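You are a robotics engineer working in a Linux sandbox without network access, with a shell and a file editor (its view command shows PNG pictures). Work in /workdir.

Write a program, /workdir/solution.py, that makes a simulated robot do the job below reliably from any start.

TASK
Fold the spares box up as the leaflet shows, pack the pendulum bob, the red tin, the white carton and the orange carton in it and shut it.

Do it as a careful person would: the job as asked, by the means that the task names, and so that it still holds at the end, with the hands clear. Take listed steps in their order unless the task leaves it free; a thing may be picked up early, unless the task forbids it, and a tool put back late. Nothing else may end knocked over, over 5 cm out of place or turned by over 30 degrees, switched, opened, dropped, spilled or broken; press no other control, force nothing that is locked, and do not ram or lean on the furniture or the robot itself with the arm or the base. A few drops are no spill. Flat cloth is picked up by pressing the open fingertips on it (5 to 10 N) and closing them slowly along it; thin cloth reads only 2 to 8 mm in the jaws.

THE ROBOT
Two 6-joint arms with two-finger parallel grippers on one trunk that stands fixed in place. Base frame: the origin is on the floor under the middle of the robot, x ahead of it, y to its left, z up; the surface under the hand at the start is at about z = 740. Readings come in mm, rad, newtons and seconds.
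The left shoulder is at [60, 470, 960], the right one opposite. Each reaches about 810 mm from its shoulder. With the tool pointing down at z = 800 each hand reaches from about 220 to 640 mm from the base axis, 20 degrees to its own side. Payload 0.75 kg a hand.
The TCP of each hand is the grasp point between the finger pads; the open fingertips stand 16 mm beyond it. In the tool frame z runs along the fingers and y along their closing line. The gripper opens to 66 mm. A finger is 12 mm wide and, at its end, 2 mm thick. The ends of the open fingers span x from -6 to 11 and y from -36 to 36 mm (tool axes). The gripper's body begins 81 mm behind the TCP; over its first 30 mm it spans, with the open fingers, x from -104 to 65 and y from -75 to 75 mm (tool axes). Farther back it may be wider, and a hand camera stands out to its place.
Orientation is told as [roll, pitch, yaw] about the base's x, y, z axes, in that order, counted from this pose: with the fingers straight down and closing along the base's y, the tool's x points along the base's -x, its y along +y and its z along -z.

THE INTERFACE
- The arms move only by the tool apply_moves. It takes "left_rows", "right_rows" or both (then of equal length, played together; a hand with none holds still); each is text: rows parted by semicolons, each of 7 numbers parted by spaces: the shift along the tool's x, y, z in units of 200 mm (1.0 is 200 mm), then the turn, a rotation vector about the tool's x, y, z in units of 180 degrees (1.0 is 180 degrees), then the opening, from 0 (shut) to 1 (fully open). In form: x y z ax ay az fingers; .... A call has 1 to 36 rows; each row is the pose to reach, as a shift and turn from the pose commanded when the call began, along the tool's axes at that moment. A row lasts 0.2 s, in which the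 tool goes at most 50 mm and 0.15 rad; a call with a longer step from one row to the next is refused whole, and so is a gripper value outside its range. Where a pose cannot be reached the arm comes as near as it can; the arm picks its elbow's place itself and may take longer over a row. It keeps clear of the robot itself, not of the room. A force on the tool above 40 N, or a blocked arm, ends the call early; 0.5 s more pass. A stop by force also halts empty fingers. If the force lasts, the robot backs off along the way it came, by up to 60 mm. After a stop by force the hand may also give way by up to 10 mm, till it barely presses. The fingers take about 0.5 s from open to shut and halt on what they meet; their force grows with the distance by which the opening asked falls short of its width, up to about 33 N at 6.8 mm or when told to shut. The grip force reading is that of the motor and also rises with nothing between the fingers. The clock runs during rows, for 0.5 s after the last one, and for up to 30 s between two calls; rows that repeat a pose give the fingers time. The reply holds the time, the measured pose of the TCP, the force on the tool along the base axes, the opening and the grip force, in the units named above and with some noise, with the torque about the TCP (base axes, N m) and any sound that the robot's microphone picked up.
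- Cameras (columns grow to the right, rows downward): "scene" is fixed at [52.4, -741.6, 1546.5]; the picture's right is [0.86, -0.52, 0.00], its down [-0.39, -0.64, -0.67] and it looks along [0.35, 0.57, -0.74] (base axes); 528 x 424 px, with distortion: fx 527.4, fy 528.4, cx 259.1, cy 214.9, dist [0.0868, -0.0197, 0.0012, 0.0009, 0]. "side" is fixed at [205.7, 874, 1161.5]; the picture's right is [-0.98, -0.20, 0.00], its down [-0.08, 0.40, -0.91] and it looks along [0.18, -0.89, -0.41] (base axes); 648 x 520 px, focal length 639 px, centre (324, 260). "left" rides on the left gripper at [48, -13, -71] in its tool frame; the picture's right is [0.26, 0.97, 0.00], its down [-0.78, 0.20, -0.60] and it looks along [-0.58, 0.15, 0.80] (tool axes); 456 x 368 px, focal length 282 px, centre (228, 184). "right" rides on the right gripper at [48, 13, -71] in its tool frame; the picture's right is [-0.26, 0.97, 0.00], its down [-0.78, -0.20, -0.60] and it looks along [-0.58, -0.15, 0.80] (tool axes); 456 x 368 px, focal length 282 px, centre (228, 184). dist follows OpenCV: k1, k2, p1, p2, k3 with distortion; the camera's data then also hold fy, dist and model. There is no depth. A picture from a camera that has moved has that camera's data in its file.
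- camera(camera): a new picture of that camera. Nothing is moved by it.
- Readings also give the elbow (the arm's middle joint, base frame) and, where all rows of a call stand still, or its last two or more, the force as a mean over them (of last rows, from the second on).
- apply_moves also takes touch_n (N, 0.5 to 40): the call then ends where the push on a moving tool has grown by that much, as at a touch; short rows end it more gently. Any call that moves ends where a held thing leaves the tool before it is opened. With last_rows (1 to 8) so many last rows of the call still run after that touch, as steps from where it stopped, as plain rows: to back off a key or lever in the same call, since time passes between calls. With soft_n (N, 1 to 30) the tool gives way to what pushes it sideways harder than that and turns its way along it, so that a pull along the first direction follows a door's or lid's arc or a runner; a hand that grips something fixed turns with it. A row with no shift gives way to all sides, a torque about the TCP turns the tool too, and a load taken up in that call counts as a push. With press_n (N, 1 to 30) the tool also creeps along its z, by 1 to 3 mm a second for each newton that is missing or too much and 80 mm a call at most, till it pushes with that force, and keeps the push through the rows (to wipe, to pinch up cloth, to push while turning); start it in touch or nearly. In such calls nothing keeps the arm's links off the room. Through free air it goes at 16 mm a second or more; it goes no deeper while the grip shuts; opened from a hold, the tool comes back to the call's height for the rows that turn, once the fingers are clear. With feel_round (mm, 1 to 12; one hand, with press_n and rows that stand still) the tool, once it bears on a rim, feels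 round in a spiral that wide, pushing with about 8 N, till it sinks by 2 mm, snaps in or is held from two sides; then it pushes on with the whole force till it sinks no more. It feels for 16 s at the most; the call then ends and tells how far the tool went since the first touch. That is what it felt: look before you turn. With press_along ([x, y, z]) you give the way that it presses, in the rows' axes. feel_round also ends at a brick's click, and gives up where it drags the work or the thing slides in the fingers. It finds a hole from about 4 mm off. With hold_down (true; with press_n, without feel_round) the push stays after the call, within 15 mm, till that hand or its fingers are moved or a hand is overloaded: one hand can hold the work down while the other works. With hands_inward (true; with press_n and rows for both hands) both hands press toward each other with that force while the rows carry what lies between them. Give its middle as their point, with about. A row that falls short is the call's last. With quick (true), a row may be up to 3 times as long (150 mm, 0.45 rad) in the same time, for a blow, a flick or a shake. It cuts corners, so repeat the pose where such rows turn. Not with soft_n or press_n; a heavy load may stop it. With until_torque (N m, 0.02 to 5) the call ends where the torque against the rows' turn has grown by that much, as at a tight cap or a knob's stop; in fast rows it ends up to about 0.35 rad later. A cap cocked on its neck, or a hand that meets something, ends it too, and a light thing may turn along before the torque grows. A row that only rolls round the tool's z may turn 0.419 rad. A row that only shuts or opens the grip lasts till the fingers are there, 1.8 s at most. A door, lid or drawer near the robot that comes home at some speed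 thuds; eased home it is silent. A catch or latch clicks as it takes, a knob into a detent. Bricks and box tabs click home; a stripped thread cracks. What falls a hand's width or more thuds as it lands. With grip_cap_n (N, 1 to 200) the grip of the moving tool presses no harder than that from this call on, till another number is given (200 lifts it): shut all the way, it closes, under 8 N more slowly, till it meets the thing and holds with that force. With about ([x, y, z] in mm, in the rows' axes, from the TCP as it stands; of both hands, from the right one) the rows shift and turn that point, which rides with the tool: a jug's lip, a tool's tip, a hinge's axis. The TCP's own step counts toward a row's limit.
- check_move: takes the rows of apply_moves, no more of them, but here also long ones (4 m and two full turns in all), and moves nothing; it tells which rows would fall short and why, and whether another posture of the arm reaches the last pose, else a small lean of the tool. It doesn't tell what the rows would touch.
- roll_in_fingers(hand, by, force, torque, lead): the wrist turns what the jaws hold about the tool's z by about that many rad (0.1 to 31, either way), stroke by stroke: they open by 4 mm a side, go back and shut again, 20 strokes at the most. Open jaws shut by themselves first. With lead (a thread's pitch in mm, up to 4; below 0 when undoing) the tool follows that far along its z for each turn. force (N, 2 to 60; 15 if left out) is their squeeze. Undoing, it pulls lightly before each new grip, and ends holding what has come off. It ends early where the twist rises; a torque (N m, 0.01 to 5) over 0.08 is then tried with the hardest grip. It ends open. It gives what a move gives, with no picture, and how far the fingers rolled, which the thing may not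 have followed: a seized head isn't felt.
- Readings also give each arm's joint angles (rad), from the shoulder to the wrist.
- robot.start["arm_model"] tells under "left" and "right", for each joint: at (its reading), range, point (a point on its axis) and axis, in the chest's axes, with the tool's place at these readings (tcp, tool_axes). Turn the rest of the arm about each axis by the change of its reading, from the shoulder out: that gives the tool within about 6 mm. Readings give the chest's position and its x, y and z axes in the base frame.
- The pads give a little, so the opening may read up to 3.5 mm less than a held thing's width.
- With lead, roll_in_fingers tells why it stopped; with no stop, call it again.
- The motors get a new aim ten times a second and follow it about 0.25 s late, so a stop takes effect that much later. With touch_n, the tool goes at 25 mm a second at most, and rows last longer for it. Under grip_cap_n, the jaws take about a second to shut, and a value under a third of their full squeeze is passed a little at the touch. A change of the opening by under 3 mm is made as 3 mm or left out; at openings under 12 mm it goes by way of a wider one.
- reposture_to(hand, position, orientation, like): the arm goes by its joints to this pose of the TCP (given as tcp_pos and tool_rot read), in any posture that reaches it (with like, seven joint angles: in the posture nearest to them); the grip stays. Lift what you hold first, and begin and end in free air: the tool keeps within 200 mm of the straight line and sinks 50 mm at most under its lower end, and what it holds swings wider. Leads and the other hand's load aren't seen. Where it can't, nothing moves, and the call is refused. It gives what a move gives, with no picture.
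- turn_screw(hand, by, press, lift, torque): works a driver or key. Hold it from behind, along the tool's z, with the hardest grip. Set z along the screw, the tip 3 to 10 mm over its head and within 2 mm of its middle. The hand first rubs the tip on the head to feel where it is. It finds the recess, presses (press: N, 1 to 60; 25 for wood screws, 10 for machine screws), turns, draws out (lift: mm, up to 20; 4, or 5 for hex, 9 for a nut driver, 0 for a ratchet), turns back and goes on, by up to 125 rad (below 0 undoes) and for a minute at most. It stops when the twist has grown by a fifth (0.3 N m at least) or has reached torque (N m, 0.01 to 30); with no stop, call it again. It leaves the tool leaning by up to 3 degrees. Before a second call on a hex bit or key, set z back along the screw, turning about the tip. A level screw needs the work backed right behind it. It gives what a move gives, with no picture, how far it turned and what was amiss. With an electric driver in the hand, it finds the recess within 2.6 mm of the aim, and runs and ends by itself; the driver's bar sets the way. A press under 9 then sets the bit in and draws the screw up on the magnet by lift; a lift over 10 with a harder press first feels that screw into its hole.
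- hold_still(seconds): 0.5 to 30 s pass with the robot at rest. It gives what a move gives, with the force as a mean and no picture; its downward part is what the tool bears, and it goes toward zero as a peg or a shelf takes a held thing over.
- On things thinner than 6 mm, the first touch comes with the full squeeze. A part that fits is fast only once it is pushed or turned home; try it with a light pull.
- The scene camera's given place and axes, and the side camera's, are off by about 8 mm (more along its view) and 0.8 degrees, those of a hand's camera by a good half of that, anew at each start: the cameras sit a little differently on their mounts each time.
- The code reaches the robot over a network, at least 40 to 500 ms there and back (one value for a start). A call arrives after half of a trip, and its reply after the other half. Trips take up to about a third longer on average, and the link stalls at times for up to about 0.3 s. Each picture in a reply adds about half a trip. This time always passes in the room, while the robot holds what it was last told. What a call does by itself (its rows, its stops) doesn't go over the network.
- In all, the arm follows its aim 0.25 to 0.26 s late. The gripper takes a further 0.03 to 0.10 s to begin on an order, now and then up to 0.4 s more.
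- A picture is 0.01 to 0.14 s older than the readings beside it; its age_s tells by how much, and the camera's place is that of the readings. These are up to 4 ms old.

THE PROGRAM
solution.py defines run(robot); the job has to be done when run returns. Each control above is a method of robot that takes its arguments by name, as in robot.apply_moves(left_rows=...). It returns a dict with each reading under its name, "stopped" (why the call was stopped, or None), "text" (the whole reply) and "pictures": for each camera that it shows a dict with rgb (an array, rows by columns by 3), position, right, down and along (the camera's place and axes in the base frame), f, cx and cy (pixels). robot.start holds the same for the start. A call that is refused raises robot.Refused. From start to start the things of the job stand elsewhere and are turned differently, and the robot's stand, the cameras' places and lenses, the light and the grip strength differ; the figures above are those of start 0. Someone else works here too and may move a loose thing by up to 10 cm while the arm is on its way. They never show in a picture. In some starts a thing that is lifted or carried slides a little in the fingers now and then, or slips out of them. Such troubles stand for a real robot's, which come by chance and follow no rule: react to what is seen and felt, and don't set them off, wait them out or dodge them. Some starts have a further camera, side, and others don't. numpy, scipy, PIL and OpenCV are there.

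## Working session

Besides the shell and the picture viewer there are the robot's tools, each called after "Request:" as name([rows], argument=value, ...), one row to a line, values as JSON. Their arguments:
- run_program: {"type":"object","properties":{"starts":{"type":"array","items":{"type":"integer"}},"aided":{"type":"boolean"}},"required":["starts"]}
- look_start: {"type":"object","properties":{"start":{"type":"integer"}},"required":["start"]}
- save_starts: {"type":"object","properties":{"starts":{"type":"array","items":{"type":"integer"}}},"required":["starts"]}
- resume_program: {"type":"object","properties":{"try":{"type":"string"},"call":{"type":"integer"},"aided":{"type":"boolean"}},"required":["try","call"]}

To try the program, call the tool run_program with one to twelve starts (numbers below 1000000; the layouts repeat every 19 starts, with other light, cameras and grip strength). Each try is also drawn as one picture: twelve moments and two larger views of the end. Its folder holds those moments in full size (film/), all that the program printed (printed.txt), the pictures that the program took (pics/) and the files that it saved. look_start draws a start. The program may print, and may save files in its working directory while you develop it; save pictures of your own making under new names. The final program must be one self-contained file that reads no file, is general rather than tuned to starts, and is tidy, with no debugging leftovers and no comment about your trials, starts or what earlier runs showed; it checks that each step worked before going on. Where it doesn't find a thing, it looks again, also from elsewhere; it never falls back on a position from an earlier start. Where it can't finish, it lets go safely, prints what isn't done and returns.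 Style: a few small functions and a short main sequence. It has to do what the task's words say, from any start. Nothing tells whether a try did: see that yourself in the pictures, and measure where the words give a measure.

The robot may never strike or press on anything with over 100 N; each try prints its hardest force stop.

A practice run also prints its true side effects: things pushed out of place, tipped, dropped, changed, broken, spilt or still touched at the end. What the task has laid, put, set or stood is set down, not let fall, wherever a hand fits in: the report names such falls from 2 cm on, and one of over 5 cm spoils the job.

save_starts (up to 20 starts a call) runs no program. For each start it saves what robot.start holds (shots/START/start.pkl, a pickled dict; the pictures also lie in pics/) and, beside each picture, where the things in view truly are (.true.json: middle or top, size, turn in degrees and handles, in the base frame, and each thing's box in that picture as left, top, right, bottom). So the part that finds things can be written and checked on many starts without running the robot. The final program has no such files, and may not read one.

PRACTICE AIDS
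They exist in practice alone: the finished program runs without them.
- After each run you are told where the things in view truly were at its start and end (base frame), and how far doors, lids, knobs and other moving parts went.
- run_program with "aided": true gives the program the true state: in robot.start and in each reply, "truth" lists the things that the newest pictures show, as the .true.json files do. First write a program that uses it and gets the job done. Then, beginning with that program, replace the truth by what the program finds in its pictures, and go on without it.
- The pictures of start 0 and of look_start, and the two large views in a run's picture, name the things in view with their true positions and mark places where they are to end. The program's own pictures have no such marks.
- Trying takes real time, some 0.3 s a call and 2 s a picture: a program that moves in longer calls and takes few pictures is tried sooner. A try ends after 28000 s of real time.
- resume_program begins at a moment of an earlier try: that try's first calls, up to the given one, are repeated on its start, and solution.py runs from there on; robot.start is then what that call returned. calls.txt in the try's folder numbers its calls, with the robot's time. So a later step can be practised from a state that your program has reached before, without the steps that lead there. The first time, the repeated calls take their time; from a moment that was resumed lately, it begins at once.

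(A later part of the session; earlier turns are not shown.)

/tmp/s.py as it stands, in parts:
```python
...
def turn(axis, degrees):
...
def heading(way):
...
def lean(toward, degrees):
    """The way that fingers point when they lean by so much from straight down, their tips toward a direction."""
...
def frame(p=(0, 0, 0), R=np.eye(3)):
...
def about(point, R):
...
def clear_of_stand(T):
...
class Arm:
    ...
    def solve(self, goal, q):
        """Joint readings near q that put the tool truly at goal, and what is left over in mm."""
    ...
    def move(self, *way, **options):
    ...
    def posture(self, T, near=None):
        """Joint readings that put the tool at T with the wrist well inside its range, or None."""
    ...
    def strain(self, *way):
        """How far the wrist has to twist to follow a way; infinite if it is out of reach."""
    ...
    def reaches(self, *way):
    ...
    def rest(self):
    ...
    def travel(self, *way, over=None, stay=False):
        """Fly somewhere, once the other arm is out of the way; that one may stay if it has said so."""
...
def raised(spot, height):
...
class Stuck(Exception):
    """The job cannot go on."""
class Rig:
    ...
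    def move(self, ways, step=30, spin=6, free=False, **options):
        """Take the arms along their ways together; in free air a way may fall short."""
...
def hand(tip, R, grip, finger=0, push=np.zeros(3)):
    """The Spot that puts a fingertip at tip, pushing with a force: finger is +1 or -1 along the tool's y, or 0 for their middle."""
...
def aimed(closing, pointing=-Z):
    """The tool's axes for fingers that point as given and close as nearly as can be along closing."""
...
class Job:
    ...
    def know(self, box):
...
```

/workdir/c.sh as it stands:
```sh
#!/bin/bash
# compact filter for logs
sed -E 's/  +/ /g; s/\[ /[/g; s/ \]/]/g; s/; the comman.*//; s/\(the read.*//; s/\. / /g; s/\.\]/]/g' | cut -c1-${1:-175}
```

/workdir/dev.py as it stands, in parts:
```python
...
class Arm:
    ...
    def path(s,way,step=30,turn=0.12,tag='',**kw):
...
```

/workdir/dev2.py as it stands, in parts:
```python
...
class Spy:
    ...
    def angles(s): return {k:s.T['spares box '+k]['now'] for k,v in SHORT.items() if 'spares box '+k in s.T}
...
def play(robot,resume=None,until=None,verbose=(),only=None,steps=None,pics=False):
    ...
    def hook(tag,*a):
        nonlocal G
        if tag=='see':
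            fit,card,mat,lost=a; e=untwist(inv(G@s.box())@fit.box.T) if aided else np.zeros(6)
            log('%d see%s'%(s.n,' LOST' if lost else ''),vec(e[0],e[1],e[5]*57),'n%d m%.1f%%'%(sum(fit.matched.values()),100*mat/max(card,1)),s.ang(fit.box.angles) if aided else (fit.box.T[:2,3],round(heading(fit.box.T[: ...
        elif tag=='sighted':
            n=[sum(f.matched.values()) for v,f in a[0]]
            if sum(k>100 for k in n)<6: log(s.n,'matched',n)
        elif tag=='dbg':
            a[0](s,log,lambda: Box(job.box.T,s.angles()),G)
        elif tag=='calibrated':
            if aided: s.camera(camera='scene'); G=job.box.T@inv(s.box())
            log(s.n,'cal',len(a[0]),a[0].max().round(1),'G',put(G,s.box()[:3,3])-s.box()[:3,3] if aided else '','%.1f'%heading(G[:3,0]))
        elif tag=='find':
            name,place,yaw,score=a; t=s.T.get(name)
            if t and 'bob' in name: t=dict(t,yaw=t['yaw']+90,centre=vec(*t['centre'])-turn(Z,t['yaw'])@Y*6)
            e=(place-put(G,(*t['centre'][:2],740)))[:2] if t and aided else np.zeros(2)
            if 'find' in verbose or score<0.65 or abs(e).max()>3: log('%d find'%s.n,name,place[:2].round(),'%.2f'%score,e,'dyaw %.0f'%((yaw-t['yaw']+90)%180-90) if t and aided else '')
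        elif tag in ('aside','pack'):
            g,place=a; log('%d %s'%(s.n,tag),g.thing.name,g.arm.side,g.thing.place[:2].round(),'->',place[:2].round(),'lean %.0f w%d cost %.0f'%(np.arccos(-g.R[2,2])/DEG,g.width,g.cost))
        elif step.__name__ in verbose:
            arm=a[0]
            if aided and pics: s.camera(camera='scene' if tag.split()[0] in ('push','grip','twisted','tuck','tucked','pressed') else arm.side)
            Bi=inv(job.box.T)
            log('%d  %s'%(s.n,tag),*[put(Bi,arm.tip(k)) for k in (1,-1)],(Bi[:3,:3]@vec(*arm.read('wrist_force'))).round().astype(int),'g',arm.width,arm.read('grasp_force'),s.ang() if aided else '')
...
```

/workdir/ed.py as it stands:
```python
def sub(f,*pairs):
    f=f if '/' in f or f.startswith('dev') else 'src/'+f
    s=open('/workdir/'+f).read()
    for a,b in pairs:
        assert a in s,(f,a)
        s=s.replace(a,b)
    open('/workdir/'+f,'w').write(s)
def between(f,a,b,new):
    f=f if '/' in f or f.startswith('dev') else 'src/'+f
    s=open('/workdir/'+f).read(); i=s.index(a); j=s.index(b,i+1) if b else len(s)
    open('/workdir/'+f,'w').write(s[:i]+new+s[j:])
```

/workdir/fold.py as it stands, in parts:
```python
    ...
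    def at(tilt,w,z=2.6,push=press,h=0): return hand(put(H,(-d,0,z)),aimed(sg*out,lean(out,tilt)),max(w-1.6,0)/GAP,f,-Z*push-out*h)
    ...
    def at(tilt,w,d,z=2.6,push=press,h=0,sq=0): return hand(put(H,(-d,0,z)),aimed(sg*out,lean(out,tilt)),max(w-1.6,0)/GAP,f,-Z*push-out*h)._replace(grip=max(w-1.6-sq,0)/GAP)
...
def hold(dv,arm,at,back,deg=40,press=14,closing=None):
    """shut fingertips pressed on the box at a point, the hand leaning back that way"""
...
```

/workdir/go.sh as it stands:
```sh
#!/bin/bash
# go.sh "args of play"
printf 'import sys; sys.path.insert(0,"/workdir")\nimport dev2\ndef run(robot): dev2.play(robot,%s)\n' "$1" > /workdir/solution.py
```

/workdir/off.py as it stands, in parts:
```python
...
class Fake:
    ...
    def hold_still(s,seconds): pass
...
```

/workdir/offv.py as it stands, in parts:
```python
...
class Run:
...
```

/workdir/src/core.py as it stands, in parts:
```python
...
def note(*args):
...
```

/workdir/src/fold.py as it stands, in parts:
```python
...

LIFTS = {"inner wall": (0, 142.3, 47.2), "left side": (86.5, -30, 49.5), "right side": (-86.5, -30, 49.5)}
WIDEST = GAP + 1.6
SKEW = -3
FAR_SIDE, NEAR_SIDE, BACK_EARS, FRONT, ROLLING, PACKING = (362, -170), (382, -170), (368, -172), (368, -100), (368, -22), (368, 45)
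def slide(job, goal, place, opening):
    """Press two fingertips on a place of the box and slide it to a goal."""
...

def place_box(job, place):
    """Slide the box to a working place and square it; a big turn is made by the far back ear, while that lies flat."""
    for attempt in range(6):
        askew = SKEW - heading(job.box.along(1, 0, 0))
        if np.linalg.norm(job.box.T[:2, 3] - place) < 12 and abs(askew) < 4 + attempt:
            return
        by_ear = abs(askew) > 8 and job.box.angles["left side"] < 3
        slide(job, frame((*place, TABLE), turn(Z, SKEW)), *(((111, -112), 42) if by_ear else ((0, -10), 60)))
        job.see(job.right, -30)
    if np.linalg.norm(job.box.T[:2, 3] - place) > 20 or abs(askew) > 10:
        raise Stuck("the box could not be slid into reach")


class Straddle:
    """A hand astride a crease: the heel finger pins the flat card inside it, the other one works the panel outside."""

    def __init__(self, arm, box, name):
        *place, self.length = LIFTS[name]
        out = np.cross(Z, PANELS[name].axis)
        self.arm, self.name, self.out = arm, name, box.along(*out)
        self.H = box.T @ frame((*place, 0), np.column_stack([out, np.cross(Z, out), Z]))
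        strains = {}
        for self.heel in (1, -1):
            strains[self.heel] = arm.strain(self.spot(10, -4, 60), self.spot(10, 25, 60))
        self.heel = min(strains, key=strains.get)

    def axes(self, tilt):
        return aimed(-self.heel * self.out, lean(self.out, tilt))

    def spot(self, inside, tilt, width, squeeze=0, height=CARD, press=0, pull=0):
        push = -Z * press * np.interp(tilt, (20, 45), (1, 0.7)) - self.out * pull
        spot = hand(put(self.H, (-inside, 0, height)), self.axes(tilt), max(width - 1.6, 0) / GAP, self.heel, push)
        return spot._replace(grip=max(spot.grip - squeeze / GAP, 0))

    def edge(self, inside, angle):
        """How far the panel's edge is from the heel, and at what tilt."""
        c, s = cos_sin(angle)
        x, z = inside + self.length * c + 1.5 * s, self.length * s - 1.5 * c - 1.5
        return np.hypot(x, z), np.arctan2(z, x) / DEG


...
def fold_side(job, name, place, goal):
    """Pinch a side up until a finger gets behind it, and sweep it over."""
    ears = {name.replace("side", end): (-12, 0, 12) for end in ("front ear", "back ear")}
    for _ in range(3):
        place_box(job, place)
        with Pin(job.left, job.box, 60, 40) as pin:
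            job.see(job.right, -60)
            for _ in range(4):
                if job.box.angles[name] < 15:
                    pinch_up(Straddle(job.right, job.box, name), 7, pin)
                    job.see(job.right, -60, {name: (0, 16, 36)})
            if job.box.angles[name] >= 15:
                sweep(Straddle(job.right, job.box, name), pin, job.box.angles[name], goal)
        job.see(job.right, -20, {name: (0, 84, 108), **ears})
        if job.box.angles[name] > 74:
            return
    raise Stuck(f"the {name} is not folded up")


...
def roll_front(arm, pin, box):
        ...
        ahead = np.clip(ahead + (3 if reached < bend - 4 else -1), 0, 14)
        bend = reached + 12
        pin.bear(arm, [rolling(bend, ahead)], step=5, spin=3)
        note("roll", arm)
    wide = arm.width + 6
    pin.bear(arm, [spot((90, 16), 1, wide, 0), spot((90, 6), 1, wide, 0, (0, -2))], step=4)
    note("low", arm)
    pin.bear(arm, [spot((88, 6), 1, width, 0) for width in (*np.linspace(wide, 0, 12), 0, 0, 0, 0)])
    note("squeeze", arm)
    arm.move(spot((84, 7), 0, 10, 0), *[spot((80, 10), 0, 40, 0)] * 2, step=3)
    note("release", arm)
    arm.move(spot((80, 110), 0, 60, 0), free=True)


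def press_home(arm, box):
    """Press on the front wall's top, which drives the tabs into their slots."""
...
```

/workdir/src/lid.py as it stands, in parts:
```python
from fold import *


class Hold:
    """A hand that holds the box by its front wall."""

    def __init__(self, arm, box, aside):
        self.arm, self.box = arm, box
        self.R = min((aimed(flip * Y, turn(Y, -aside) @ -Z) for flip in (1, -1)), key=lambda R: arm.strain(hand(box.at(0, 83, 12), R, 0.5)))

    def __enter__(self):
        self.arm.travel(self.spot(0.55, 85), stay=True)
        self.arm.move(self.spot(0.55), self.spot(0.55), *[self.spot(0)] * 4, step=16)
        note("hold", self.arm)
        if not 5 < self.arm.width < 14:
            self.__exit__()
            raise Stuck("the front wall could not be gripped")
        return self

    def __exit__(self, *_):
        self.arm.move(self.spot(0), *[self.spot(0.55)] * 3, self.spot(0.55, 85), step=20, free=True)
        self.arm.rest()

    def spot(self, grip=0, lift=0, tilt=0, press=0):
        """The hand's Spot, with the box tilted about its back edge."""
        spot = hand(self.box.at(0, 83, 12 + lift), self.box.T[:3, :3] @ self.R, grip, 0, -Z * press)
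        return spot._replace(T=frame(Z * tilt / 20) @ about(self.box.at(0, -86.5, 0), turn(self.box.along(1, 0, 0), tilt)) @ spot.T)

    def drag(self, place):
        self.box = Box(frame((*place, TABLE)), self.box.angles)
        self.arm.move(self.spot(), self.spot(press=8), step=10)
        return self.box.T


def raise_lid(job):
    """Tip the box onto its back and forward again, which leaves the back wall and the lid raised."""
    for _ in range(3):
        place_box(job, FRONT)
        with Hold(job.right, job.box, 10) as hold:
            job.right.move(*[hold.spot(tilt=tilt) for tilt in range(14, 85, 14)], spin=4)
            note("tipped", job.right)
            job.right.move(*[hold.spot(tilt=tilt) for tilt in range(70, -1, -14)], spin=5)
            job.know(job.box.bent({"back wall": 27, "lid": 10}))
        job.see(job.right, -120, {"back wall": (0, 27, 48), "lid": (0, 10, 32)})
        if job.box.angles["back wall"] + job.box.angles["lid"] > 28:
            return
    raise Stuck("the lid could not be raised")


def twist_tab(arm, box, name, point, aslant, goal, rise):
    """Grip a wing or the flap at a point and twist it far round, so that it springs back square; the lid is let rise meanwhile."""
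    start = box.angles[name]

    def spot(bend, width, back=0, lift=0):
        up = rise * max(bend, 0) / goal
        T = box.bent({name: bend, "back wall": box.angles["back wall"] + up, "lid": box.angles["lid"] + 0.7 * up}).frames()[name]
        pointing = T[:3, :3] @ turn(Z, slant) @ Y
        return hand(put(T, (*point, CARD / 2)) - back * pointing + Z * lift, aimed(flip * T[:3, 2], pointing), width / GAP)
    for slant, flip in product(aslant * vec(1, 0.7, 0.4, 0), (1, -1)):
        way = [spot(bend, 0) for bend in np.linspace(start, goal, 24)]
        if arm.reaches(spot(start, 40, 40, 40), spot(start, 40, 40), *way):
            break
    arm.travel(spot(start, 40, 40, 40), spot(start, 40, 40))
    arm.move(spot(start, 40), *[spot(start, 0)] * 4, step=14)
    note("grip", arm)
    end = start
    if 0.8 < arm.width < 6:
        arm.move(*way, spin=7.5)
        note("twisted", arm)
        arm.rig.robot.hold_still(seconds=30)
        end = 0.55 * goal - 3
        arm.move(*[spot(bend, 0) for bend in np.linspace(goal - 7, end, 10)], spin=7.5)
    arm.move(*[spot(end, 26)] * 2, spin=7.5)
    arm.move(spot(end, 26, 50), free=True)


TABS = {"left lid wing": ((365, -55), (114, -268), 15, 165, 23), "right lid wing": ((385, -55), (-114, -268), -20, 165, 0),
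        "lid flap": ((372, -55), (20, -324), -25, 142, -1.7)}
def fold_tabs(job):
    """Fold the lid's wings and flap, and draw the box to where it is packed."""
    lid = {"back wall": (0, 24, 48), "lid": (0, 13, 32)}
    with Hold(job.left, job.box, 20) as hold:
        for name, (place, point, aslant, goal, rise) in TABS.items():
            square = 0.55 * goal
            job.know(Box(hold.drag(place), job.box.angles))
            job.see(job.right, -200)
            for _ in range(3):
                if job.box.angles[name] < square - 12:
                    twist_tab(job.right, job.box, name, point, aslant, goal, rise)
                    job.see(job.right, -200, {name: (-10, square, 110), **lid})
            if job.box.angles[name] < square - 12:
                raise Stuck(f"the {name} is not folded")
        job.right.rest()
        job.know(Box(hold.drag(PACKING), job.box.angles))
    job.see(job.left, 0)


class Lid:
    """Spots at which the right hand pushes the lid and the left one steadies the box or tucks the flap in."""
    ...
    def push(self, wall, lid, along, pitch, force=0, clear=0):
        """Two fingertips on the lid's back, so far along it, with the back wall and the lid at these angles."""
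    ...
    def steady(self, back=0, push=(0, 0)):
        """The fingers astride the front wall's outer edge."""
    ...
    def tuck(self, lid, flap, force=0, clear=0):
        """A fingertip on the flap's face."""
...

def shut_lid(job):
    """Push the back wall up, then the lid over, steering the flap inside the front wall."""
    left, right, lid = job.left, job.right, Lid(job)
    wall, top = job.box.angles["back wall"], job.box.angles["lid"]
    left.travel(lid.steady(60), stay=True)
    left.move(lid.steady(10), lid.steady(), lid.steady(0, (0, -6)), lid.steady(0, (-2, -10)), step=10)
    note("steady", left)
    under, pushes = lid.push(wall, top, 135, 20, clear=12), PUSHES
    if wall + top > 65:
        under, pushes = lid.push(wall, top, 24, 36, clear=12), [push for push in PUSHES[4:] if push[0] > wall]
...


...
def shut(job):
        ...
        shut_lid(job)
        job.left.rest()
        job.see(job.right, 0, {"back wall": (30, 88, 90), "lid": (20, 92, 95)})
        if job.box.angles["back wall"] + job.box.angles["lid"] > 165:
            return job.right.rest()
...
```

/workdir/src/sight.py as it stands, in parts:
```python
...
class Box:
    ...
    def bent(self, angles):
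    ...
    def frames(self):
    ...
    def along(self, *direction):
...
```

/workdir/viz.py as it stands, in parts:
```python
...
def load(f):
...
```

```bash
cd /workdir && for s in 53 45; do echo "## $s"; sed -n '/pack done/,$p' runs/098_start$s/log.txt | ./c.sh 170 | sed -E 's/ g [0-9.]+ [0-9.]+ box/ box/; s/\] \[[-0-9. ]+\] \[/] [/'; done
```

```text
## 53
== pack done at call 812, 1831 s, real 1300 s cpu 103
817 see [-0.3 -1.4 -0.4] n460 m0.0% box 372 45 0 | RB=80 LB=79 B=18 LID=15 LW=88 RW=87(+3) FL=76
821 steady [2.9 89.2 45.2] [-6 8 15] box 372 45 0 | RB=80 LB=79 B~18 LID~15 LW~88 RW~87 FL~76
825 push (40, 20, 132) [9.6 -198 139.4] [0 -1 -9] box 372 44 0 | RB~80 LB~79 B~18 LID=43 LW=88 RW=87 FL=76
827 push (52, 30, 115) [8.8 -142.4 146.1] [-4 -4 -5] box 372 44 0 | RB~80 LB~79 B~18 LID=61 LW=88 RW=87 FL=76
829 push (55, 38, 70) [11 -119.8 106.8] [-8 -7 4] box 372 44 0 | RB~80 LB~79 B=51 LID=42 LW=88 RW=87 FL=76
831 push (58, 36, 24) [10.7 -118.7 62.3] [-8 -8 4] box 372 44 0 | RB=87 LB=87 B=56 LID=40 LW~88 RW=87 FL~76
833 push (75, 34, 20) [7.5 -99.1 64.7] [-7 -8 5] box 373 44 0 | RB=88 LB=88 B=73 LID=40 LW~88 RW=87 FL~76
835 push (90, 36, 20) [7.8 -80.9 62.9] [-7 -9 6] box 373 44 0 | RB=90 LB=90 B=90 LID=40 LW~88 RW=87 FL~76
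837 push (90, 44, 24) [8.3 -77.8 61.7] [-3 -6 0] box 373 44 0 | RB=90 LB=90 B=90 LID=46 LW~88 RW~87 FL=76
839 push (90, 50, 42) [11.2 -66.7 69.1] [-6 -9 1] box 373 45 0 | RB=90 LB=90 B=90 LID=51 LW~88 RW~87 FL=76
841 push (90, 58, 55) [11.7 -51.6 73.6] [-10 -13 4] box 373 45 0 | RB=90 LB=90 B=90 LID=60 LW~88 RW~87 FL=76
843 push (90, 58, 75) [12.2 -34.4 83.6] [-10 -13 2] box 373 45 0 | RB~90 LB~90 B=90 LID=58 LW=88 RW=87 FL=76
845 push (90, 60, 95) [11.3 -15.4 90.7] [-11 -14 3] box 373 45 0 | RB~90 LB~90 B=90 LID=61 LW=88 RW=87 FL=76
847 push (90, 62, 92) [12.1 -12.6 89.4] [2 1 5] box 373 45 0 | RB~90 LB~90 B=90 LID=63 LW=88 RW=87 FL=76
!! 848 STOP row 4 (left hand): the held thing left the tool
852 tuck [1.5 69 91.6] [-5 9 5] box 372 48 1 | RB~90 LB~90 B=90 LID=66 LW=88 RW=87 FL=117
854 tucked [-1 73.3 55.9] [1 1 5] box 372 48 1 | RB~90 LB~90 B=88 LID=82 LW=88 RW=88 FL=114
857 pressed [10.1 4.5 55.4] [-3 -4 9] box 372 48 1 | RB=90 LB~90 B=90 LID=90 LW=88 RW=88 FL=90
864 see [0.7 -0.1 -0.1] n400 m0.0% box 372 49 1 | RB=86(-9) LB=86(-8) B=51(-3) LID=52(+3) LW=88 RW=88 FL=84(-5)
868 steady [5.6 87.3 45] [-4 6 13] box 372 48 1 | RB=86 LB=86 B~51 LID~52 LW~88 RW~88 FL~84
872 push (75, 34, 20) [7.5 -96.3 69.7] [-8 -8 5] box 372 48 1 | RB=88 LB=88 B=68 LID=54 LW~88 RW=88 FL~84
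874 push (90, 36, 20) [7 -78.6 68.2] [-8 -9 5] box 372 48 1 | RB=89 LB=89 B=81 LID=60 LW~88 RW~88 FL=84
876 push (90, 44, 24) [6.8 -74.3 66.8] [-4 -5 -1] box 372 48 1 | RB=89 LB=89 B=84 LID=62 LW~88 RW~88 FL=84
878 push (90, 50, 42) [5 -59.1 74.9] [-10 -8 2] box 372 48 1 | RB=89 LB=89 B=86 LID=62 LW~88 RW~88 FL=84
880 push (90, 58, 55) [7 -46.6 76.6] [-9 -10 2] box 372 48 1 | RB=89 LB=89 B=87 LID=66 LW~88 RW~88 FL=84
882 push (90, 58, 75) [9.4 -30 87.5] [-10 -12 2] box 372 48 1 | RB~89 LB~89 B=85 LID=67 LW=88 RW=88 FL=84
884 push (90, 60, 95) [9.2 -9.3 95.2] [-10 -14 1] box 372 48 1 | RB~89 LB~89 B=84 LID=69 LW=88 RW=88 FL=84
886 push (90, 62, 92) [10.3 -8.9 92.9] [3 4 4] box 372 48 1 | RB~89 LB~89 B=84 LID=70 LW=88 RW=88 FL=84
890 tuck [4.5 68 90] [-6 9 5] box 372 48 1 | RB~89 LB~89 B=86 LID=76 LW=88 RW=88 FL=95
892 tucked [0.5 72.8 55.8] [3 -1 5] box 372 46 1 | RB~89 LB~89 B=87 LID=88 LW=88 RW=88 FL=91
895 pressed [10.4 3.5 53.9] [-9 -11 14] box 373 47 1 | RB~89 LB~89 B=90 LID=90 LW=88 RW=88 FL=90
902 see [1.2 -0.9 -0] n468 m0.0% box 373 47 1 | RB=87(-9) LB=87(-9) B=52 LID=54 LW=88 RW=88 FL=84
906 steady [6 90.3 44.8] [-6 7 13] box 373 47 1 | RB=87 LB=87 B~52 LID~54 LW~88 RW~88 FL~84
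910 push (75, 34, 20) [8.5 -95.9 65.7] [-8 -7 6] box 373 47 1 | RB=88 LB=88 B=68 LID=57 LW~88 RW=88 FL~84
912 push (90, 36, 20) [8.4 -77.6 65.1] [-8 -9 5] box 373 47 1 | RB=89 LB=89 B=84 LID=61 LW~88 RW~88 FL=84
914 push (90, 44, 24) [8.6 -75.1 63] [-2 -4 -3] box 373 47 1 | RB=89 LB=89 B=86 LID=64 LW~88 RW~88 FL=84
916 push (90, 50, 42) [7 -59.6 70.9] [-6 -7 -1] box 373 47 1 | RB=89 LB=89 B=87 LID=64 LW~88 RW~88 FL=84
918 push (90, 58, 55) [7.6 -44.9 75.8] [-10 -11 3] box 373 47 1 | RB=89 LB=89 B=87 LID=66 LW~88 RW~88 FL=84
920 push (90, 58, 75) [8 -28.1 85.3] [-10 -12 2] box 373 47 1 | RB~89 LB~89 B=85 LID=68 LW=88 RW=88 FL=84
922 push (90, 60, 95) [9.7 -10.2 93.4] [-11 -14 1] box 373 46 1 | RB~89 LB~89 B=84 LID=69 LW=88 RW=88 FL=84
924 push (90, 62, 92) [9.5 -8.3 90.4] [1 2 5] box 373 46 1 | RB~89 LB~89 B=85 LID=71 LW=88 RW=88 FL=84
928 tuck [4.8 68.3 90.5] [-7 9 4] box 373 44 1 | RB~89 LB~89 B=86 LID=77 LW=88 RW=88 FL=87
930 tucked [6.8 79.1 55.7] [1 5 7] box 376 46 1 | RB~89 LB~89 B=91 LID=75 LW=88 RW=88 FL=94
933 pressed [17 10 77.9] [-6 -11 31] box 380 53 1 | RB~89 LB~89 B=91 LID=75 LW=88 RW=88 FL=93
940 see [0.7 -4.7 -0.1] n372 m0.2% box 381 55 1 | RB=87(-9) LB=87(-9) B=52(+3) LID=54 LW=88 RW=88(+3) FL=84
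STUCK in shut 940 the lid is not shut
## 45
== pack done at call 798, 1867 s, real 1283 s cpu 93
803 see [-0.9 -0.6 -0.4] n505 m0.0% box 374 37 1 | RB=80 LB=78 B=15 LID=14 LW=87 RW=87 FL=76
807 steady [6.2 89.6 43.9] [-3 3 8] box 375 36 0 | RB=80 LB=78 B~15 LID~14 LW~87 RW~87 FL~76
811 push (40, 20, 132) [10.1 -196.5 139.6] [-1 -3 -9] box 374 36 0 | RB~80 LB~78 B~15 LID=44 LW=87 RW=87 FL=76
813 push (52, 30, 115) [9.7 -141.4 148.9] [0 -1 -7] box 374 36 0 | RB~80 LB~78 B~15 LID=64 LW=87 RW=87 FL=76
815 push (55, 38, 70) [10.4 -119.4 108.9] [-7 -6 4] box 374 36 0 | RB~80 LB~78 B=42 LID=55 LW=87 RW=87 FL=76
817 push (58, 36, 24) [13.3 -118.7 65.9] [-7 -7 5] box 374 36 0 | RB=86 LB=86 B=49 LID=53 LW=87 RW~87 FL~76
819 push (75, 34, 20) [11.3 -99.5 67.5] [-6 -8 4] box 374 36 0 | RB=88 LB=88 B=65 LID=54 LW~87 RW=87 FL~76
821 push (90, 36, 20) [10.9 -81.1 67] [-5 -8 6] box 374 36 0 | RB=89 LB=89 B=81 LID=54 LW~87 RW~87 FL=76
823 push (90, 44, 24) [11 -76.1 66.4] [1 -3 -1] box 374 36 0 | RB=89 LB=89 B=85 LID=55 LW~87 RW~87 FL=76
825 push (90, 50, 42) [9 -63.7 71.1] [-4 -6 -3] box 374 36 0 | RB=90 LB=90 B=90 LID=51 LW~87 RW~87 FL=76
827 push (90, 58, 55) [9.8 -49.8 75.2] [-9 -11 5] box 374 36 0 | RB=90 LB=90 B=90 LID=58 LW~87 RW~87 FL=76
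829 push (90, 58, 75) [10.3 -32.6 84.4] [-8 -11 3] box 374 36 0 | RB~90 LB~90 B=90 LID=59 LW=87 RW=87 FL=76
831 push (90, 60, 95) [10.6 -13.8 92.2] [-10 -12 2] box 374 36 0 | RB~90 LB~90 B=90 LID=61 LW=87 RW=87 FL=76
833 push (90, 62, 92) [10.2 -11.5 90.1] [1 0 6] box 374 36 0 | RB~90 LB~90 B=90 LID=63 LW=87 RW=87 FL=76
!! 834 STOP row 4 (left hand): the held thing left the tool
838 tuck [0 68.3 89.4] [-6 7 4] box 373 39 2 | RB~90 LB~90 B=90 LID=65 LW=87 RW=87 FL=116
840 tucked [-2 73.1 56.8] [1 2 5] box 373 39 2 | RB~90 LB~90 B=89 LID=79 LW=87 RW=87 FL=114
843 pressed [9 3.5 52.5] [0 -1 7] box 372 39 2 | RB=90 LB~90 B=90 LID=92 LW=88 RW=88 FL=89
850 see [-1.6 0.1 -0.4] n489 m0.0% box 372 39 2 | RB~90(-6) LB=90(-6) B=90 LID=92 LW=88 RW=88 FL~88(-11)
== shut done at call 851, 1955 s, real 1349 s cpu 95
ALL DONE
```

```bash
cd /workdir && cp -r src old/v3_098 && cat t11.py && cat off.py | head -50
```

```text
from offv import *
import glob
errs=[]
for f in sorted(glob.glob('runs/09[16]_*/state_*.pkl')):
    S=pickle.load(open(f,'rb'))
    if S['step']==1: errs.append((S['left']['errors'],S['right']['errors']))
pickle.dump(errs,open('errs.pkl','wb'))
R=Run('096_start23'); job=R.job; L,Rr=job.left,job.right
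print('crease by left: least tilt range over',len(errs),'calibrations')
for y in (-100,-70,-40,-10):
  for aside in (0,8):
    out=[]
    for e in errs:
        L.errors=e[0]; box=Box(frame((368,y,TABLE),turn(Z,-3))); fr=Front(L,box,(132,3),-1,5,10,aside)
        ok=[t for t in range(-45,50,5) if L.reaches(fr.spot((133,3),-1,5,10,aside),fr.spot((133,3),-1,5,-t,aside))]
        out.append((min(ok),max(ok)))
    print(y,aside,np.max(out,0)[0],np.min(out,0)[1],np.max(out,0)[1])
def tab(arm,box,name,point,slant,flip,goal,rise):
    def spot(bend, width, back=0, lift=0):
        up = rise * max(bend, 0) / goal
        T = box.bent({name: bend, "back wall": box.angles["back wall"] + up, "lid": box.angles["lid"] + 0.7 * up}).frames()[name]
        pointing = T[:3, :3] @ turn(Z, slant) @ Y
        return hand(put(T, (*point, CARD / 2)) - back * pointing + Z * lift, aimed(flip * T[:3, 2], pointing), width / GAP)
    way=[spot(0,40,40,40),spot(0,40,40)]+[spot(b,0) for b in np.linspace(0,goal,8)]
    q=None;m5=9
    for k,s in enumerate(way):
        q=arm.posture(s.T,q)
        if q is None: return 'x%d'%k
        m5=min(m5,q[4])
    return '%.2f'%m5
for name,(place,point,aslant,goal,rise) in TABS.items():
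  for B,LID in ((14,12),(16,16),(20,12),(27,12)):
    o=[]
    for sl in aslant*vec(2,1.5,1,0.5,0,-0.5):
        res=[]
        for e in errs:
            Rr.errors=e[1]; box=Box(frame((*place,TABLE)),{'back wall':B,'lid':LID})
            res.append(min(tab(Rr,box,name,point,sl,f,goal,rise) for f in (1,-1)))
        o.append('%+.0f:%d %s'%(sl,sum(r[0]!='x' for r in res),max(res)))
    print(name,B,LID,' | '.join(o))
# offline helpers: a fake robot that follows the plans exactly
import sys, pickle, json, glob, copy
sys.path.insert(0,'/workdir/src')
from main import *
import core
np.set_printoptions(precision=2,suppress=True,linewidth=200)
class Fake:
    Refused=RuntimeError
    def __init__(s,n): s.start=pickle.load(open(f'/workdir/shots/{n}/start.pkl','rb')); s.rows=0; s.calls=0; s.trace=[]
    def hold_still(s,seconds): pass
def fake_play(self, plans, free, **o):
    self.last=dict(self.last)
    for arm,rows in plans.items():
        self.robot.rows+=len(rows); self.robot.calls+=1
        self.robot.trace.append((arm,[r.wanted for r in rows]))
        arm.row=rows[-1]
        q=np.zeros(7); q[JOINTS]=arm.row.wanted
        self.last[arm.side+'_joint angles']=q
    return True
core.Rig.play=fake_play
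def truth(n):
    T={}
    for f in glob.glob(f'/workdir/shots/{n}/pics/*.true.json')+glob.glob(f'/workdir/shots/{n}/*.true.json'):
        j=json.load(open(f))
        for t in (j if isinstance(j,list) else j['things']): T[t['name']]=t
    return T
def job(n):
    j=Job(Fake(n)); j.view=lambda name: None
    b=truth(n)['spares box']; j.know(Box(frame([*b['centre'][:2],740],turn(Z,b['yaw']+180))))
    return j
```

```bash
cd /workdir && python3 - <<'E'
from ed import *
between('fold.py','def place_box(job, place):','class Straddle:','''class Hold:
    """A hand that holds the box by one of its upright walls."""

    def __init__(self, arm, box, wall, slant):
        self.arm, self.box, self.wall = arm, box, wall
        self.point, along, self.thickness = WALLS[wall]
        self.R = min((aimed(flip * np.cross(Z, along), lean(along, slant)) for flip in (1, -1)),
                     key=lambda R: arm.strain(hand(box.at(*self.point), box.T[:3, :3] @ R, 0.5)))

    def __enter__(self):
        self.arm.travel(self.spot(0.55, 85), stay=True)
        self.arm.move(self.spot(0.55), self.spot(0.55), *[self.spot(0)] * 4, step=16)
        note("hold", self.arm)
        if not 0.25 < self.arm.width / self.thickness < 1.7:
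            self.__exit__()
            raise Stuck(f"the {self.wall} could not be gripped")
        return self

    def __exit__(self, *_):
        self.arm.move(self.spot(0), *[self.spot(0.55)] * 3, self.spot(0.55, 85), step=20, free=True)
        self.arm.rest()

    def spot(self, grip=0, lift=0, tilt=0, press=0):
        """The hand's Spot, with the box tilted about its back edge."""
        T = frame(Z * (lift + tilt / 20)) @ self.box.T @ about(-86.5 * Y, turn(X, tilt))
        return hand(put(T, self.point), T[:3, :3] @ self.R, grip, 0, -Z * press)

    def drag(self, place, yaw=0):
        self.box = Box(frame((*place, TABLE), turn(Z, yaw)), self.box.angles)
        self.arm.move(self.spot(), self.spot(press=8), step=10, spin=3)
        return self.box.T


def place_box(job, place):
    """Bring the box to a working place and square it: by a side once one is up; until then a big turn is tried by the far back ear."""
    walls = [name for name in ("right side", "left side") if job.box.angles[name] > 70]
    for attempt in range(7):
        askew = abs(SKEW - heading(job.box.along(1, 0, 0)))
        if np.linalg.norm(job.box.T[:2, 3] - place) < max(12, 4 * attempt) and (askew < 4 + attempt or attempt > 2 and not walls):
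            return
        if walls:
            with Hold(job.right, job.box, walls[0], 10) as hold:
                job.know(Box(hold.drag(place, SKEW), job.box.angles))
        else:
            by_ear = askew > 8 and attempt < 2 and job.box.angles["left side"] < 3
            slide(job, frame((*place, TABLE), turn(Z, SKEW)), *(((111, -112), 42) if by_ear else ((0, -10), 60)))
        job.see(job.right, -30)
    raise Stuck("the box could not be brought into reach")


''')
sub('fold.py',('WIDEST = GAP + 1.6','WALLS = {"front wall": ((0, 83, 12), X, 8.5), "left side": ((87.5, -20, 22), Y, 3), "right side": ((-87.5, -20, 22), Y, 3)}\nWIDEST = GAP + 1.6'),
('''    note("squeeze", arm)
''','''    note("squeeze", arm)
    arm.move(*[spot((88, 6), 1, 0, 0, (0, -press)) for press in (18, 18, 18, 0)])
    note("wiped", arm)
'''),
('''    for _ in range(3):
        press_home(job.left, job.box)
        if "click" in job.rig.heard:
            break
''','''    for _ in range(4):
        press_home(job.left, job.box)
        if "click" in job.rig.heard:
            break
        with Hold(job.left, job.box, "front wall", 20) as hold:
            job.left.move(*[hold.spot(press=18)] * 4)
            note("again", job.left)
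'''))
between('lid.py','class Hold:','def twist_tab','''def raise_lid(job):
    """Tip the box onto its back and forward again, which leaves the back wall and the lid raised."""
    for _ in range(4):
        place_box(job, FRONT)
        with Hold(job.right, job.box, "front wall", 10) as hold:
            for tilt, press in TIPPING:
                job.right.move(hold.spot(tilt=tilt, press=press), spin=4)
                note(f"tipped {tilt} {press}", job.right)
            job.know(job.box.bent({"back wall": 30, "lid": 12}))
        job.see(job.right, -120, {"back wall": (0, 30, 52), "lid": (0, 12, 32)})
        if job.box.angles["back wall"] + job.box.angles["lid"] > 28:
            return
    raise Stuck("the lid could not be raised")


''')
sub('lid.py',('from fold import *\n\n','from fold import *\n\nTIPPING = [(14, 0), (28, 0), (42, 0), (56, 0), (70, 0), (84, 0), (92, 0), (92, 6), (84, 0), (70, 0), (56, 0), (42, 0), (28, 0), (14, 0), (0, 0)]\n\n'),
('Hold(job.left, job.box, 20)','Hold(job.left, job.box, "front wall", 20)'),
('"back wall": (0, 24, 48), "lid": (0, 13, 32)','"back wall": (0, 28, 52), "lid": (0, 13, 32)'))
between('lid.py','def shut_lid(job):',None,'''def steady_box(arm, lid):
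    arm.travel(lid.steady(60), stay=True)
    arm.move(lid.steady(10), lid.steady(), lid.steady(0, (0, -6)), lid.steady(0, (-2, -10)), step=10)
    note("steady", arm)


def come_behind(arm, lid, spot):
    """Bring the pushing hand to a Spot from behind the lid."""
    arm.travel(spot._replace(T=frame(-70 * lid.v + 15 * Z) @ spot.T))
    arm.move(spot, step=14)


def prop_lid(job, more):
    """Push the lid far over by its end, so that it stays steep enough for the hand to get at its hinge."""
    left, right, lid = job.left, job.right, Lid(job)
    start, goal = vec(job.box.angles["back wall"], job.box.angles["lid"]), vec(78 + more, 52 + more / 2)

    def spot(share, clear=0):
        wall, top = start + share * (goal - start)
        return lid.push(wall, top, 122, max((wall + top) / 2 - 15, 20), 1.5 * (clear == 0), clear)
    steady_box(left, lid)
    come_behind(right, lid, spot(0, 12))
    right.move(*[spot(share) for share in np.linspace(0, 1, 12)], step=10)
    note("push far", right)
    job.rig.robot.hold_still(seconds=30)
    right.move(*[spot(share, 2) for share in np.linspace(1, 0.3, 8)], spot(0.15, 20), step=10)
    right.move(spot(0, 20)._replace(T=frame(-70 * lid.v + 15 * Z) @ spot(0, 20).T), free=True)
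    left.move(lid.steady(), lid.steady(18), lid.steady(60), step=10, free=True)


def shut_lid(job):
    """Push the back wall up, then the lid over, steering the flap inside the front wall; false if the lid does not go down."""
    left, right, lid = job.left, job.right, Lid(job)
    wall, top = job.box.angles["back wall"], job.box.angles["lid"]
    steady_box(left, lid)
    come_behind(right, lid, lid.push(wall, top, 26, np.clip(wall + top - 40, 28, 36), clear=12))
    for way in [push for push in PUSHES if push[0] > wall + 8]:
        right.move(lid.push(*way), step=8)
        note(f"push {way[:3]}", right)
    left.move(lid.steady(), lid.steady(18), step=10)
    job.rig.move({right: [lid.push(90, 68, 92, 60, 3)], left: [lid.tuck(68, 80, 0, 20)]}, step=4)
    left.move(lid.tuck(68, 80), lid.tuck(68, 108, 4), step=4)
    note("tuck", left)
    job.rig.move({right: [lid.push(90, angle, 92, 60, 4) for angle in (71, 74, 77, 80)], left: [lid.tuck(angle, 108, 4) for angle in (71, 74, 77, 80)]},
                 step=4)
    note("tucked", left)
    left.move(lid.tuck(78, 90, 0, 30), raised(lid.tuck(78, 90, 0, 60), TABLE + 130), step=8, free=True)
    right.move(lid.push(90, 86, 92, 60, 5), step=4)
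    for force in range(5, 26, 4):
        right.move(lid.push(90, 90, 92, 60, force), step=4)
        note("pressed", right)
        height = right.tip()[2] - TABLE
        if height < 51.5 or height > 66 and force > 5:
            break
    job.rig.robot.hold_still(seconds=10)
    right.move(lid.push(90, 90, 92, 60), lid.push(90, 90, 92, 60, 0, 10), step=4)
    right.move(lid.push(90, 90, 92, 60, 0, 90), free=True)
    return height < 58


PUSHES = [(58, 36, 24, 36, 2), (75, 34, 20, 38, 4), (90, 36, 20, 42, 6), (90, 44, 24, 45, 6), (90, 50, 42, 50, 5), (90, 58, 55, 55, 4),
          (90, 58, 75, 58, 3), (90, 60, 95, 60, 3), (90, 62, 92, 60, 3)]


def shut(job):
    def slope():
        return job.box.angles["back wall"] + job.box.angles["lid"]
    job.see(job.right, -100)
    for attempt in range(6):
        if slope() < 64:
            prop_lid(job, min(5 * attempt, 10))
            job.see(job.right, -100, {"back wall": (10, 40, 64), "lid": (10, 30, 64)})
            continue
        down = shut_lid(job)
        job.see(job.right, 0, {"back wall": (20, 88 if down else 52, 90), "lid": (20, 92 if down else 54, 95)})
        if down and slope() > 165:
            return job.right.rest()
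    raise Stuck("the lid is not shut")
''')
sub('lid.py',('''    left.move(lid.steady(), lid.steady(18), lid.steady(60), step=10, free=True)
''','''    left.move(lid.steady(), lid.steady(18), lid.steady(60), step=10, free=True)
    job.know(job.box.bent({"back wall": 45, "lid": 35}))
    left.rest()
'''),('''    return height < 58
''','''    left.rest()
    return height < 58
'''))
E
cat > t24.py <<'E'
from offv import *
errs=pickle.load(open('errs.pkl','rb'))
R=Run('096_start23'); job=R.job; L,Rr=job.left,job.right
def tab(arm,box,name,point,slant,flip,goal,rise):
    def spot(bend, width, back=0, lift=0):
        up = rise * max(bend, 0) / goal
        T = box.bent({name: bend, "back wall": box.angles["back wall"] + up, "lid": box.angles["lid"] + 0.7 * up}).frames()[name]
        pointing = T[:3, :3] @ turn(Z, slant) @ Y
        return hand(put(T, (*point, CARD / 2)) - back * pointing + Z * lift, aimed(flip * T[:3, 2], pointing), width / GAP)
    way=[spot(0,40,40,40),spot(0,40,40)]+[spot(b,0) for b in np.linspace(0,goal,8)]
    return arm.reaches(*way)
errs=errs[::2]
for name,(place,point,aslant,goal,rise) in TABS.items():
  for B,LID in ((16,16),(27,12),(35,12),(42,14)):
    o=[]
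    for sl in aslant*vec(1,0.7,0.4,0):
        n=0
        for e in errs:
            Rr.errors=e[1]; box=Box(frame((*place,TABLE)),{'back wall':B,'lid':LID})
            n+=any(tab(Rr,box,name,point,sl,f,goal,rise) for f in (1,-1))
        o.append('%+.0f:%d'%(sl,n))
    print(name,B,LID,len(errs),' | '.join(o))
for e in errs:
    L.errors,Rr.errors=e
    box=Box(frame((*FRONT,TABLE),turn(Z,-3))); h=Hold(Rr,box,'front wall',10)
    o=[round(Rr.strain(*[h.spot(tilt=t) for t in range(0,93,13)],h.spot(tilt=92)),1)]
    for pl in (FAR_SIDE,NEAR_SIDE,FRONT,ROLLING):
        for wall in ('left side','right side'):
            for yaw in (-18,22):
                h=Hold(Rr,Box(frame((*pl,TABLE),turn(Z,yaw))),wall,10); o.append(round(Rr.strain(h.spot(lift=85),h.spot()),1))
    job.know(Box(frame((*PACKING,TABLE)))); lid=Lid(job)
    o.append([round(Rr.strain(lid.push(w,t,122,max((w+t)/2-15,20))),1) for w,t in ((18,14),(35,14),(78,52),(88,57))]+[round(Rr.strain(lid.push(w,t,26,np.clip(w+t-40,28,36),clear=12)),1) for w,t in ((36,28),(45,35))])
    print(*o)
E
python3 t24.py | sed 's/np.float64//g'
```

```text
left lid wing 16 16 6 +15:6 | +10:6 | +6:6 | +0:6
left lid wing 27 12 6 +15:6 | +10:6 | +6:6 | +0:6
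left lid wing 35 12 6 +15:6 | +10:6 | +6:6 | +0:6
left lid wing 42 14 6 +15:6 | +10:6 | +6:6 | +0:6
right lid wing 16 16 6 -20:6 | -14:6 | -8:6 | -0:6
right lid wing 27 12 6 -20:6 | -14:6 | -8:6 | -0:6
right lid wing 35 12 6 -20:4 | -14:6 | -8:6 | -0:6
right lid wing 42 14 6 -20:1 | -14:6 | -8:6 | -0:6
lid flap 16 16 6 -25:2 | -18:6 | -10:6 | -0:6
lid flap 27 12 6 -25:6 | -18:6 | -10:6 | -0:5
lid flap 35 12 6 -25:6 | -18:6 | -10:4 | -0:0
lid flap 42 14 6 -25:5 | -18:1 | -10:0 | -0:0
1.3 0.9 1.5 0.4 1.5 0.9 1.5 0.5 1.5 0.7 1.3 0.3 1.3 0.6 1.2 0.2 1.1 [(0.3), (0.5), (1.9), (2.2), (0.5), (0.7)]
inf 0.8 1.4 0.4 1.4 0.8 1.4 0.4 1.5 0.6 1.3 0.2 1.3 0.5 1.1 0.1 1.1 [(0.4), (0.5), (2.0), (2.3), (0.5), (0.7)]
1.3 0.8 1.4 0.4 1.4 0.8 1.4 0.4 1.5 0.6 1.3 0.2 1.3 0.5 1.1 0.1 1.1 [(0.4), (0.5), (2.0), (2.3), (0.5), (0.7)]
1.3 0.8 1.5 0.4 1.5 0.9 1.5 0.5 1.5 0.7 1.3 0.3 1.3 0.5 1.2 0.2 1.1 [(0.3), (0.5), (1.9), (2.2), (0.5), (0.7)]
1.3 0.9 1.5 0.4 1.5 0.9 1.5 0.5 1.5 0.7 1.3 0.3 1.3 0.5 1.2 0.2 1.1 [(0.3), (0.5), (1.9), (2.2), (0.5), (0.7)]
1.3 0.8 1.5 0.4 1.5 0.9 1.5 0.5 1.5 0.7 1.3 0.3 1.3 0.5 1.2 0.2 1.1 [(0.3), (0.5), (1.9), (2.2), (0.5), (0.7)]
```

```bash
cd /workdir && cat > t25.py <<'E'
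from offv import *
np.set_printoptions(precision=2)
errs=pickle.load(open('errs.pkl','rb'))[::2]
R=Run('096_start23'); job=R.job; L,Rr=job.left,job.right
L.errors,Rr.errors=errs[1]
box=Box(frame((*FRONT,TABLE),turn(Z,-3))); h=Hold(Rr,box,'front wall',10); q=Rr.posture(h.spot().T)
for t in range(0,99,14):
    q,m=Rr.solve(h.spot(tilt=t).T,q); print(t,q,round(m,1),clear_of_stand(h.spot(tilt=t).T))
job.know(Box(frame((*PACKING,TABLE)))); lid=Lid(job)
for f in (lambda a:max(a/2-15,20),lambda a:max(0.62*a-18,20)):
  q=None
  for w,t in ((25,13),(40,24),(55,35),(66,43),(78,52),(88,57)):
    T=lid.push(w,t,122,f(w+t)).T; q=Rr.posture(T) if q is None else Rr.solve(T,q)[0]; print(w,t,f(w+t),q)
q=None
for p in PUSHES:
    T=lid.push(*p).T; q=Rr.posture(T) if q is None else Rr.solve(T,q)[0]; print(p,q)
E
python3 t25.py
```

```text
0 [ 1.04  0.88  1.19 -0.22  0.93  1.21] 0.0 True
14 [ 0.99  0.66  1.5  -0.08  0.63  1.11] 0.0 True
28 [0.91 0.47 1.76 0.28 0.36 0.77] 0.0 True
42 [ 0.8   0.33  1.99  1.15  0.27 -0.11] 0.0 True
56 [ 0.66  0.25  2.19  1.8   0.49 -0.8 ] 0.0 True
70 [ 0.49  0.26  2.34  1.99  0.84 -1.08] 0.0 True
84 [ 0.32  0.38  2.42  2.01  1.22 -1.24] 0.0 True
98 [ 0.18  0.58  2.42  1.94  1.58 -1.38] 0.0 True
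25 13 20 [0.28 0.56 2.22 1.65 1.08 0.43]
40 24 20 [0.42 0.43 2.18 1.7  0.99 0.61]
55 35 30.0 [0.61 0.35 2.01 1.53 0.72 0.99]
66 43 39.5 [0.75 0.4  1.81 1.18 0.58 1.43]
78 52 50.0 [0.87 0.53 1.54 0.71 0.59 1.96]
88 57 57.5 [0.94 0.67 1.3  0.45 0.69 2.26]
25 13 20 [0.28 0.56 2.22 1.65 1.08 0.43]
40 24 21.68 [0.43 0.41 2.18 1.67 0.96 0.64]
55 35 37.8 [0.65 0.32 1.96 1.28 0.64 1.25]
66 43 49.58 [0.8  0.4  1.7  0.78 0.61 1.84]
78 52 62.599999999999994 [0.93 0.59 1.34 0.34 0.8  2.33]
88 57 71.9 [1.   0.79 0.99 0.16 1.04 2.53]
(58, 36, 24, 36, 2) [0.65 0.57 1.98 1.64 0.64 0.79]
(75, 34, 20, 38, 4) [0.7  0.58 1.93 1.58 0.59 0.9 ]
(90, 36, 20, 42, 6) [0.75 0.59 1.85 1.42 0.52 1.11]
(90, 44, 24, 45, 6) [0.77 0.58 1.81 1.28 0.49 1.27]
(90, 50, 42, 50, 5) [0.82 0.58 1.71 0.97 0.48 1.61]
(90, 58, 55, 55, 4) [0.87 0.61 1.59 0.7  0.52 1.91]
(90, 58, 75, 58, 3) [0.9  0.63 1.48 0.53 0.6  2.11]
(90, 60, 95, 60, 3) [0.93 0.67 1.36 0.43 0.67 2.24]
(90, 62, 92, 60, 3) [0.93 0.68 1.36 0.43 0.66 2.24]
```

```bash
cd /workdir && python3 - <<'E'
from ed import *
sub('lid.py',('Hold(job.right, job.box, "front wall", 10)','Hold(job.right, job.box, "front wall", -5)'),('aslant * vec(1, 0.7, 0.4, 0)','aslant * vec(1, 0.7, 1.3, 0.4, 0)'))
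E
sed -i "s/'front wall',10)/'front wall',-5)/; /^job.know/,\$d" t25.py; sed -i 's/^L.errors,Rr.errors=errs\[1\]/L.errors,Rr.errors=errs[1]/' t25.py; python3 t25.py
python3 - <<'E'
import sys; sys.path.insert(0,'/workdir')
from offv import *
errs=pickle.load(open('/workdir/errs.pkl','rb'))
R=Run('096_start23'); job=R.job; L,Rr=job.left,job.right
o=[]
for e in errs:
    L.errors,Rr.errors=e
    h=Hold(Rr,Box(frame((378,-90,TABLE),turn(Z,-3))),'front wall',-5)
    g=Hold(L,Box(frame((368,-32,TABLE),turn(Z,-3))),'front wall',20)
    o.append((round(Rr.strain(h.spot(lift=85),*[h.spot(tilt=t) for t in range(0,93,13)]),1),round(L.strain(g.spot(lift=85),g.spot()),1)))
print(str(o).replace('np.float64',''))
E
sed -i "s/s.camera(camera='scene' if tag.split()\[0\] in ('push','grip','twisted','tuck','tucked','pressed')/s.camera(camera='scene' if tag.split()[0] in ('push','grip','twisted','tuck','tucked','pressed','tipped')/; s/elif step.__name__ in verbose:/elif step.__name__ in verbose or tag.split()[0] in verbose or tag in verbose:/" dev2.py
./go.sh "verbose=('shut','squeeze','wiped','release','home','again','tipped 84 0','tipped 92 0','tipped 92 6'),pics=True"; python3 -c "import sys; sys.path.insert(0,'src'); import main"
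```

```text
0 [0.96 0.99 0.97 0.04 1.17 1.01] 0.0 True
14 [0.89 0.75 1.31 0.23 0.89 0.82] 0.0 True
28 [0.81 0.56 1.59 0.54 0.69 0.49] 0.0 True
42 [ 0.69  0.43  1.82  0.98  0.64 -0.  ] 0.0 True
56 [ 0.56  0.35  2.01  1.37  0.76 -0.48] 0.0 True
70 [ 0.41  0.36  2.15  1.6   1.01 -0.81] 0.0 True
84 [ 0.26  0.46  2.22  1.67  1.31 -1.06] 0.0 True
98 [ 0.13  0.63  2.22  1.65  1.61 -1.25] 0.0 True
[((1.2), (1.3)), ((1.2), (1.3)), ((1.1), (1.4)), ((1.2), (1.3)), ((1.1), (1.3)), ((1.2), (1.2)), ((1.2), (1.3)), ((1.2), (1.3)), ((1.2), (1.3)), ((1.2), (1.3)), ((1.2), (1.3)), ((1.2), (1.4))]
```

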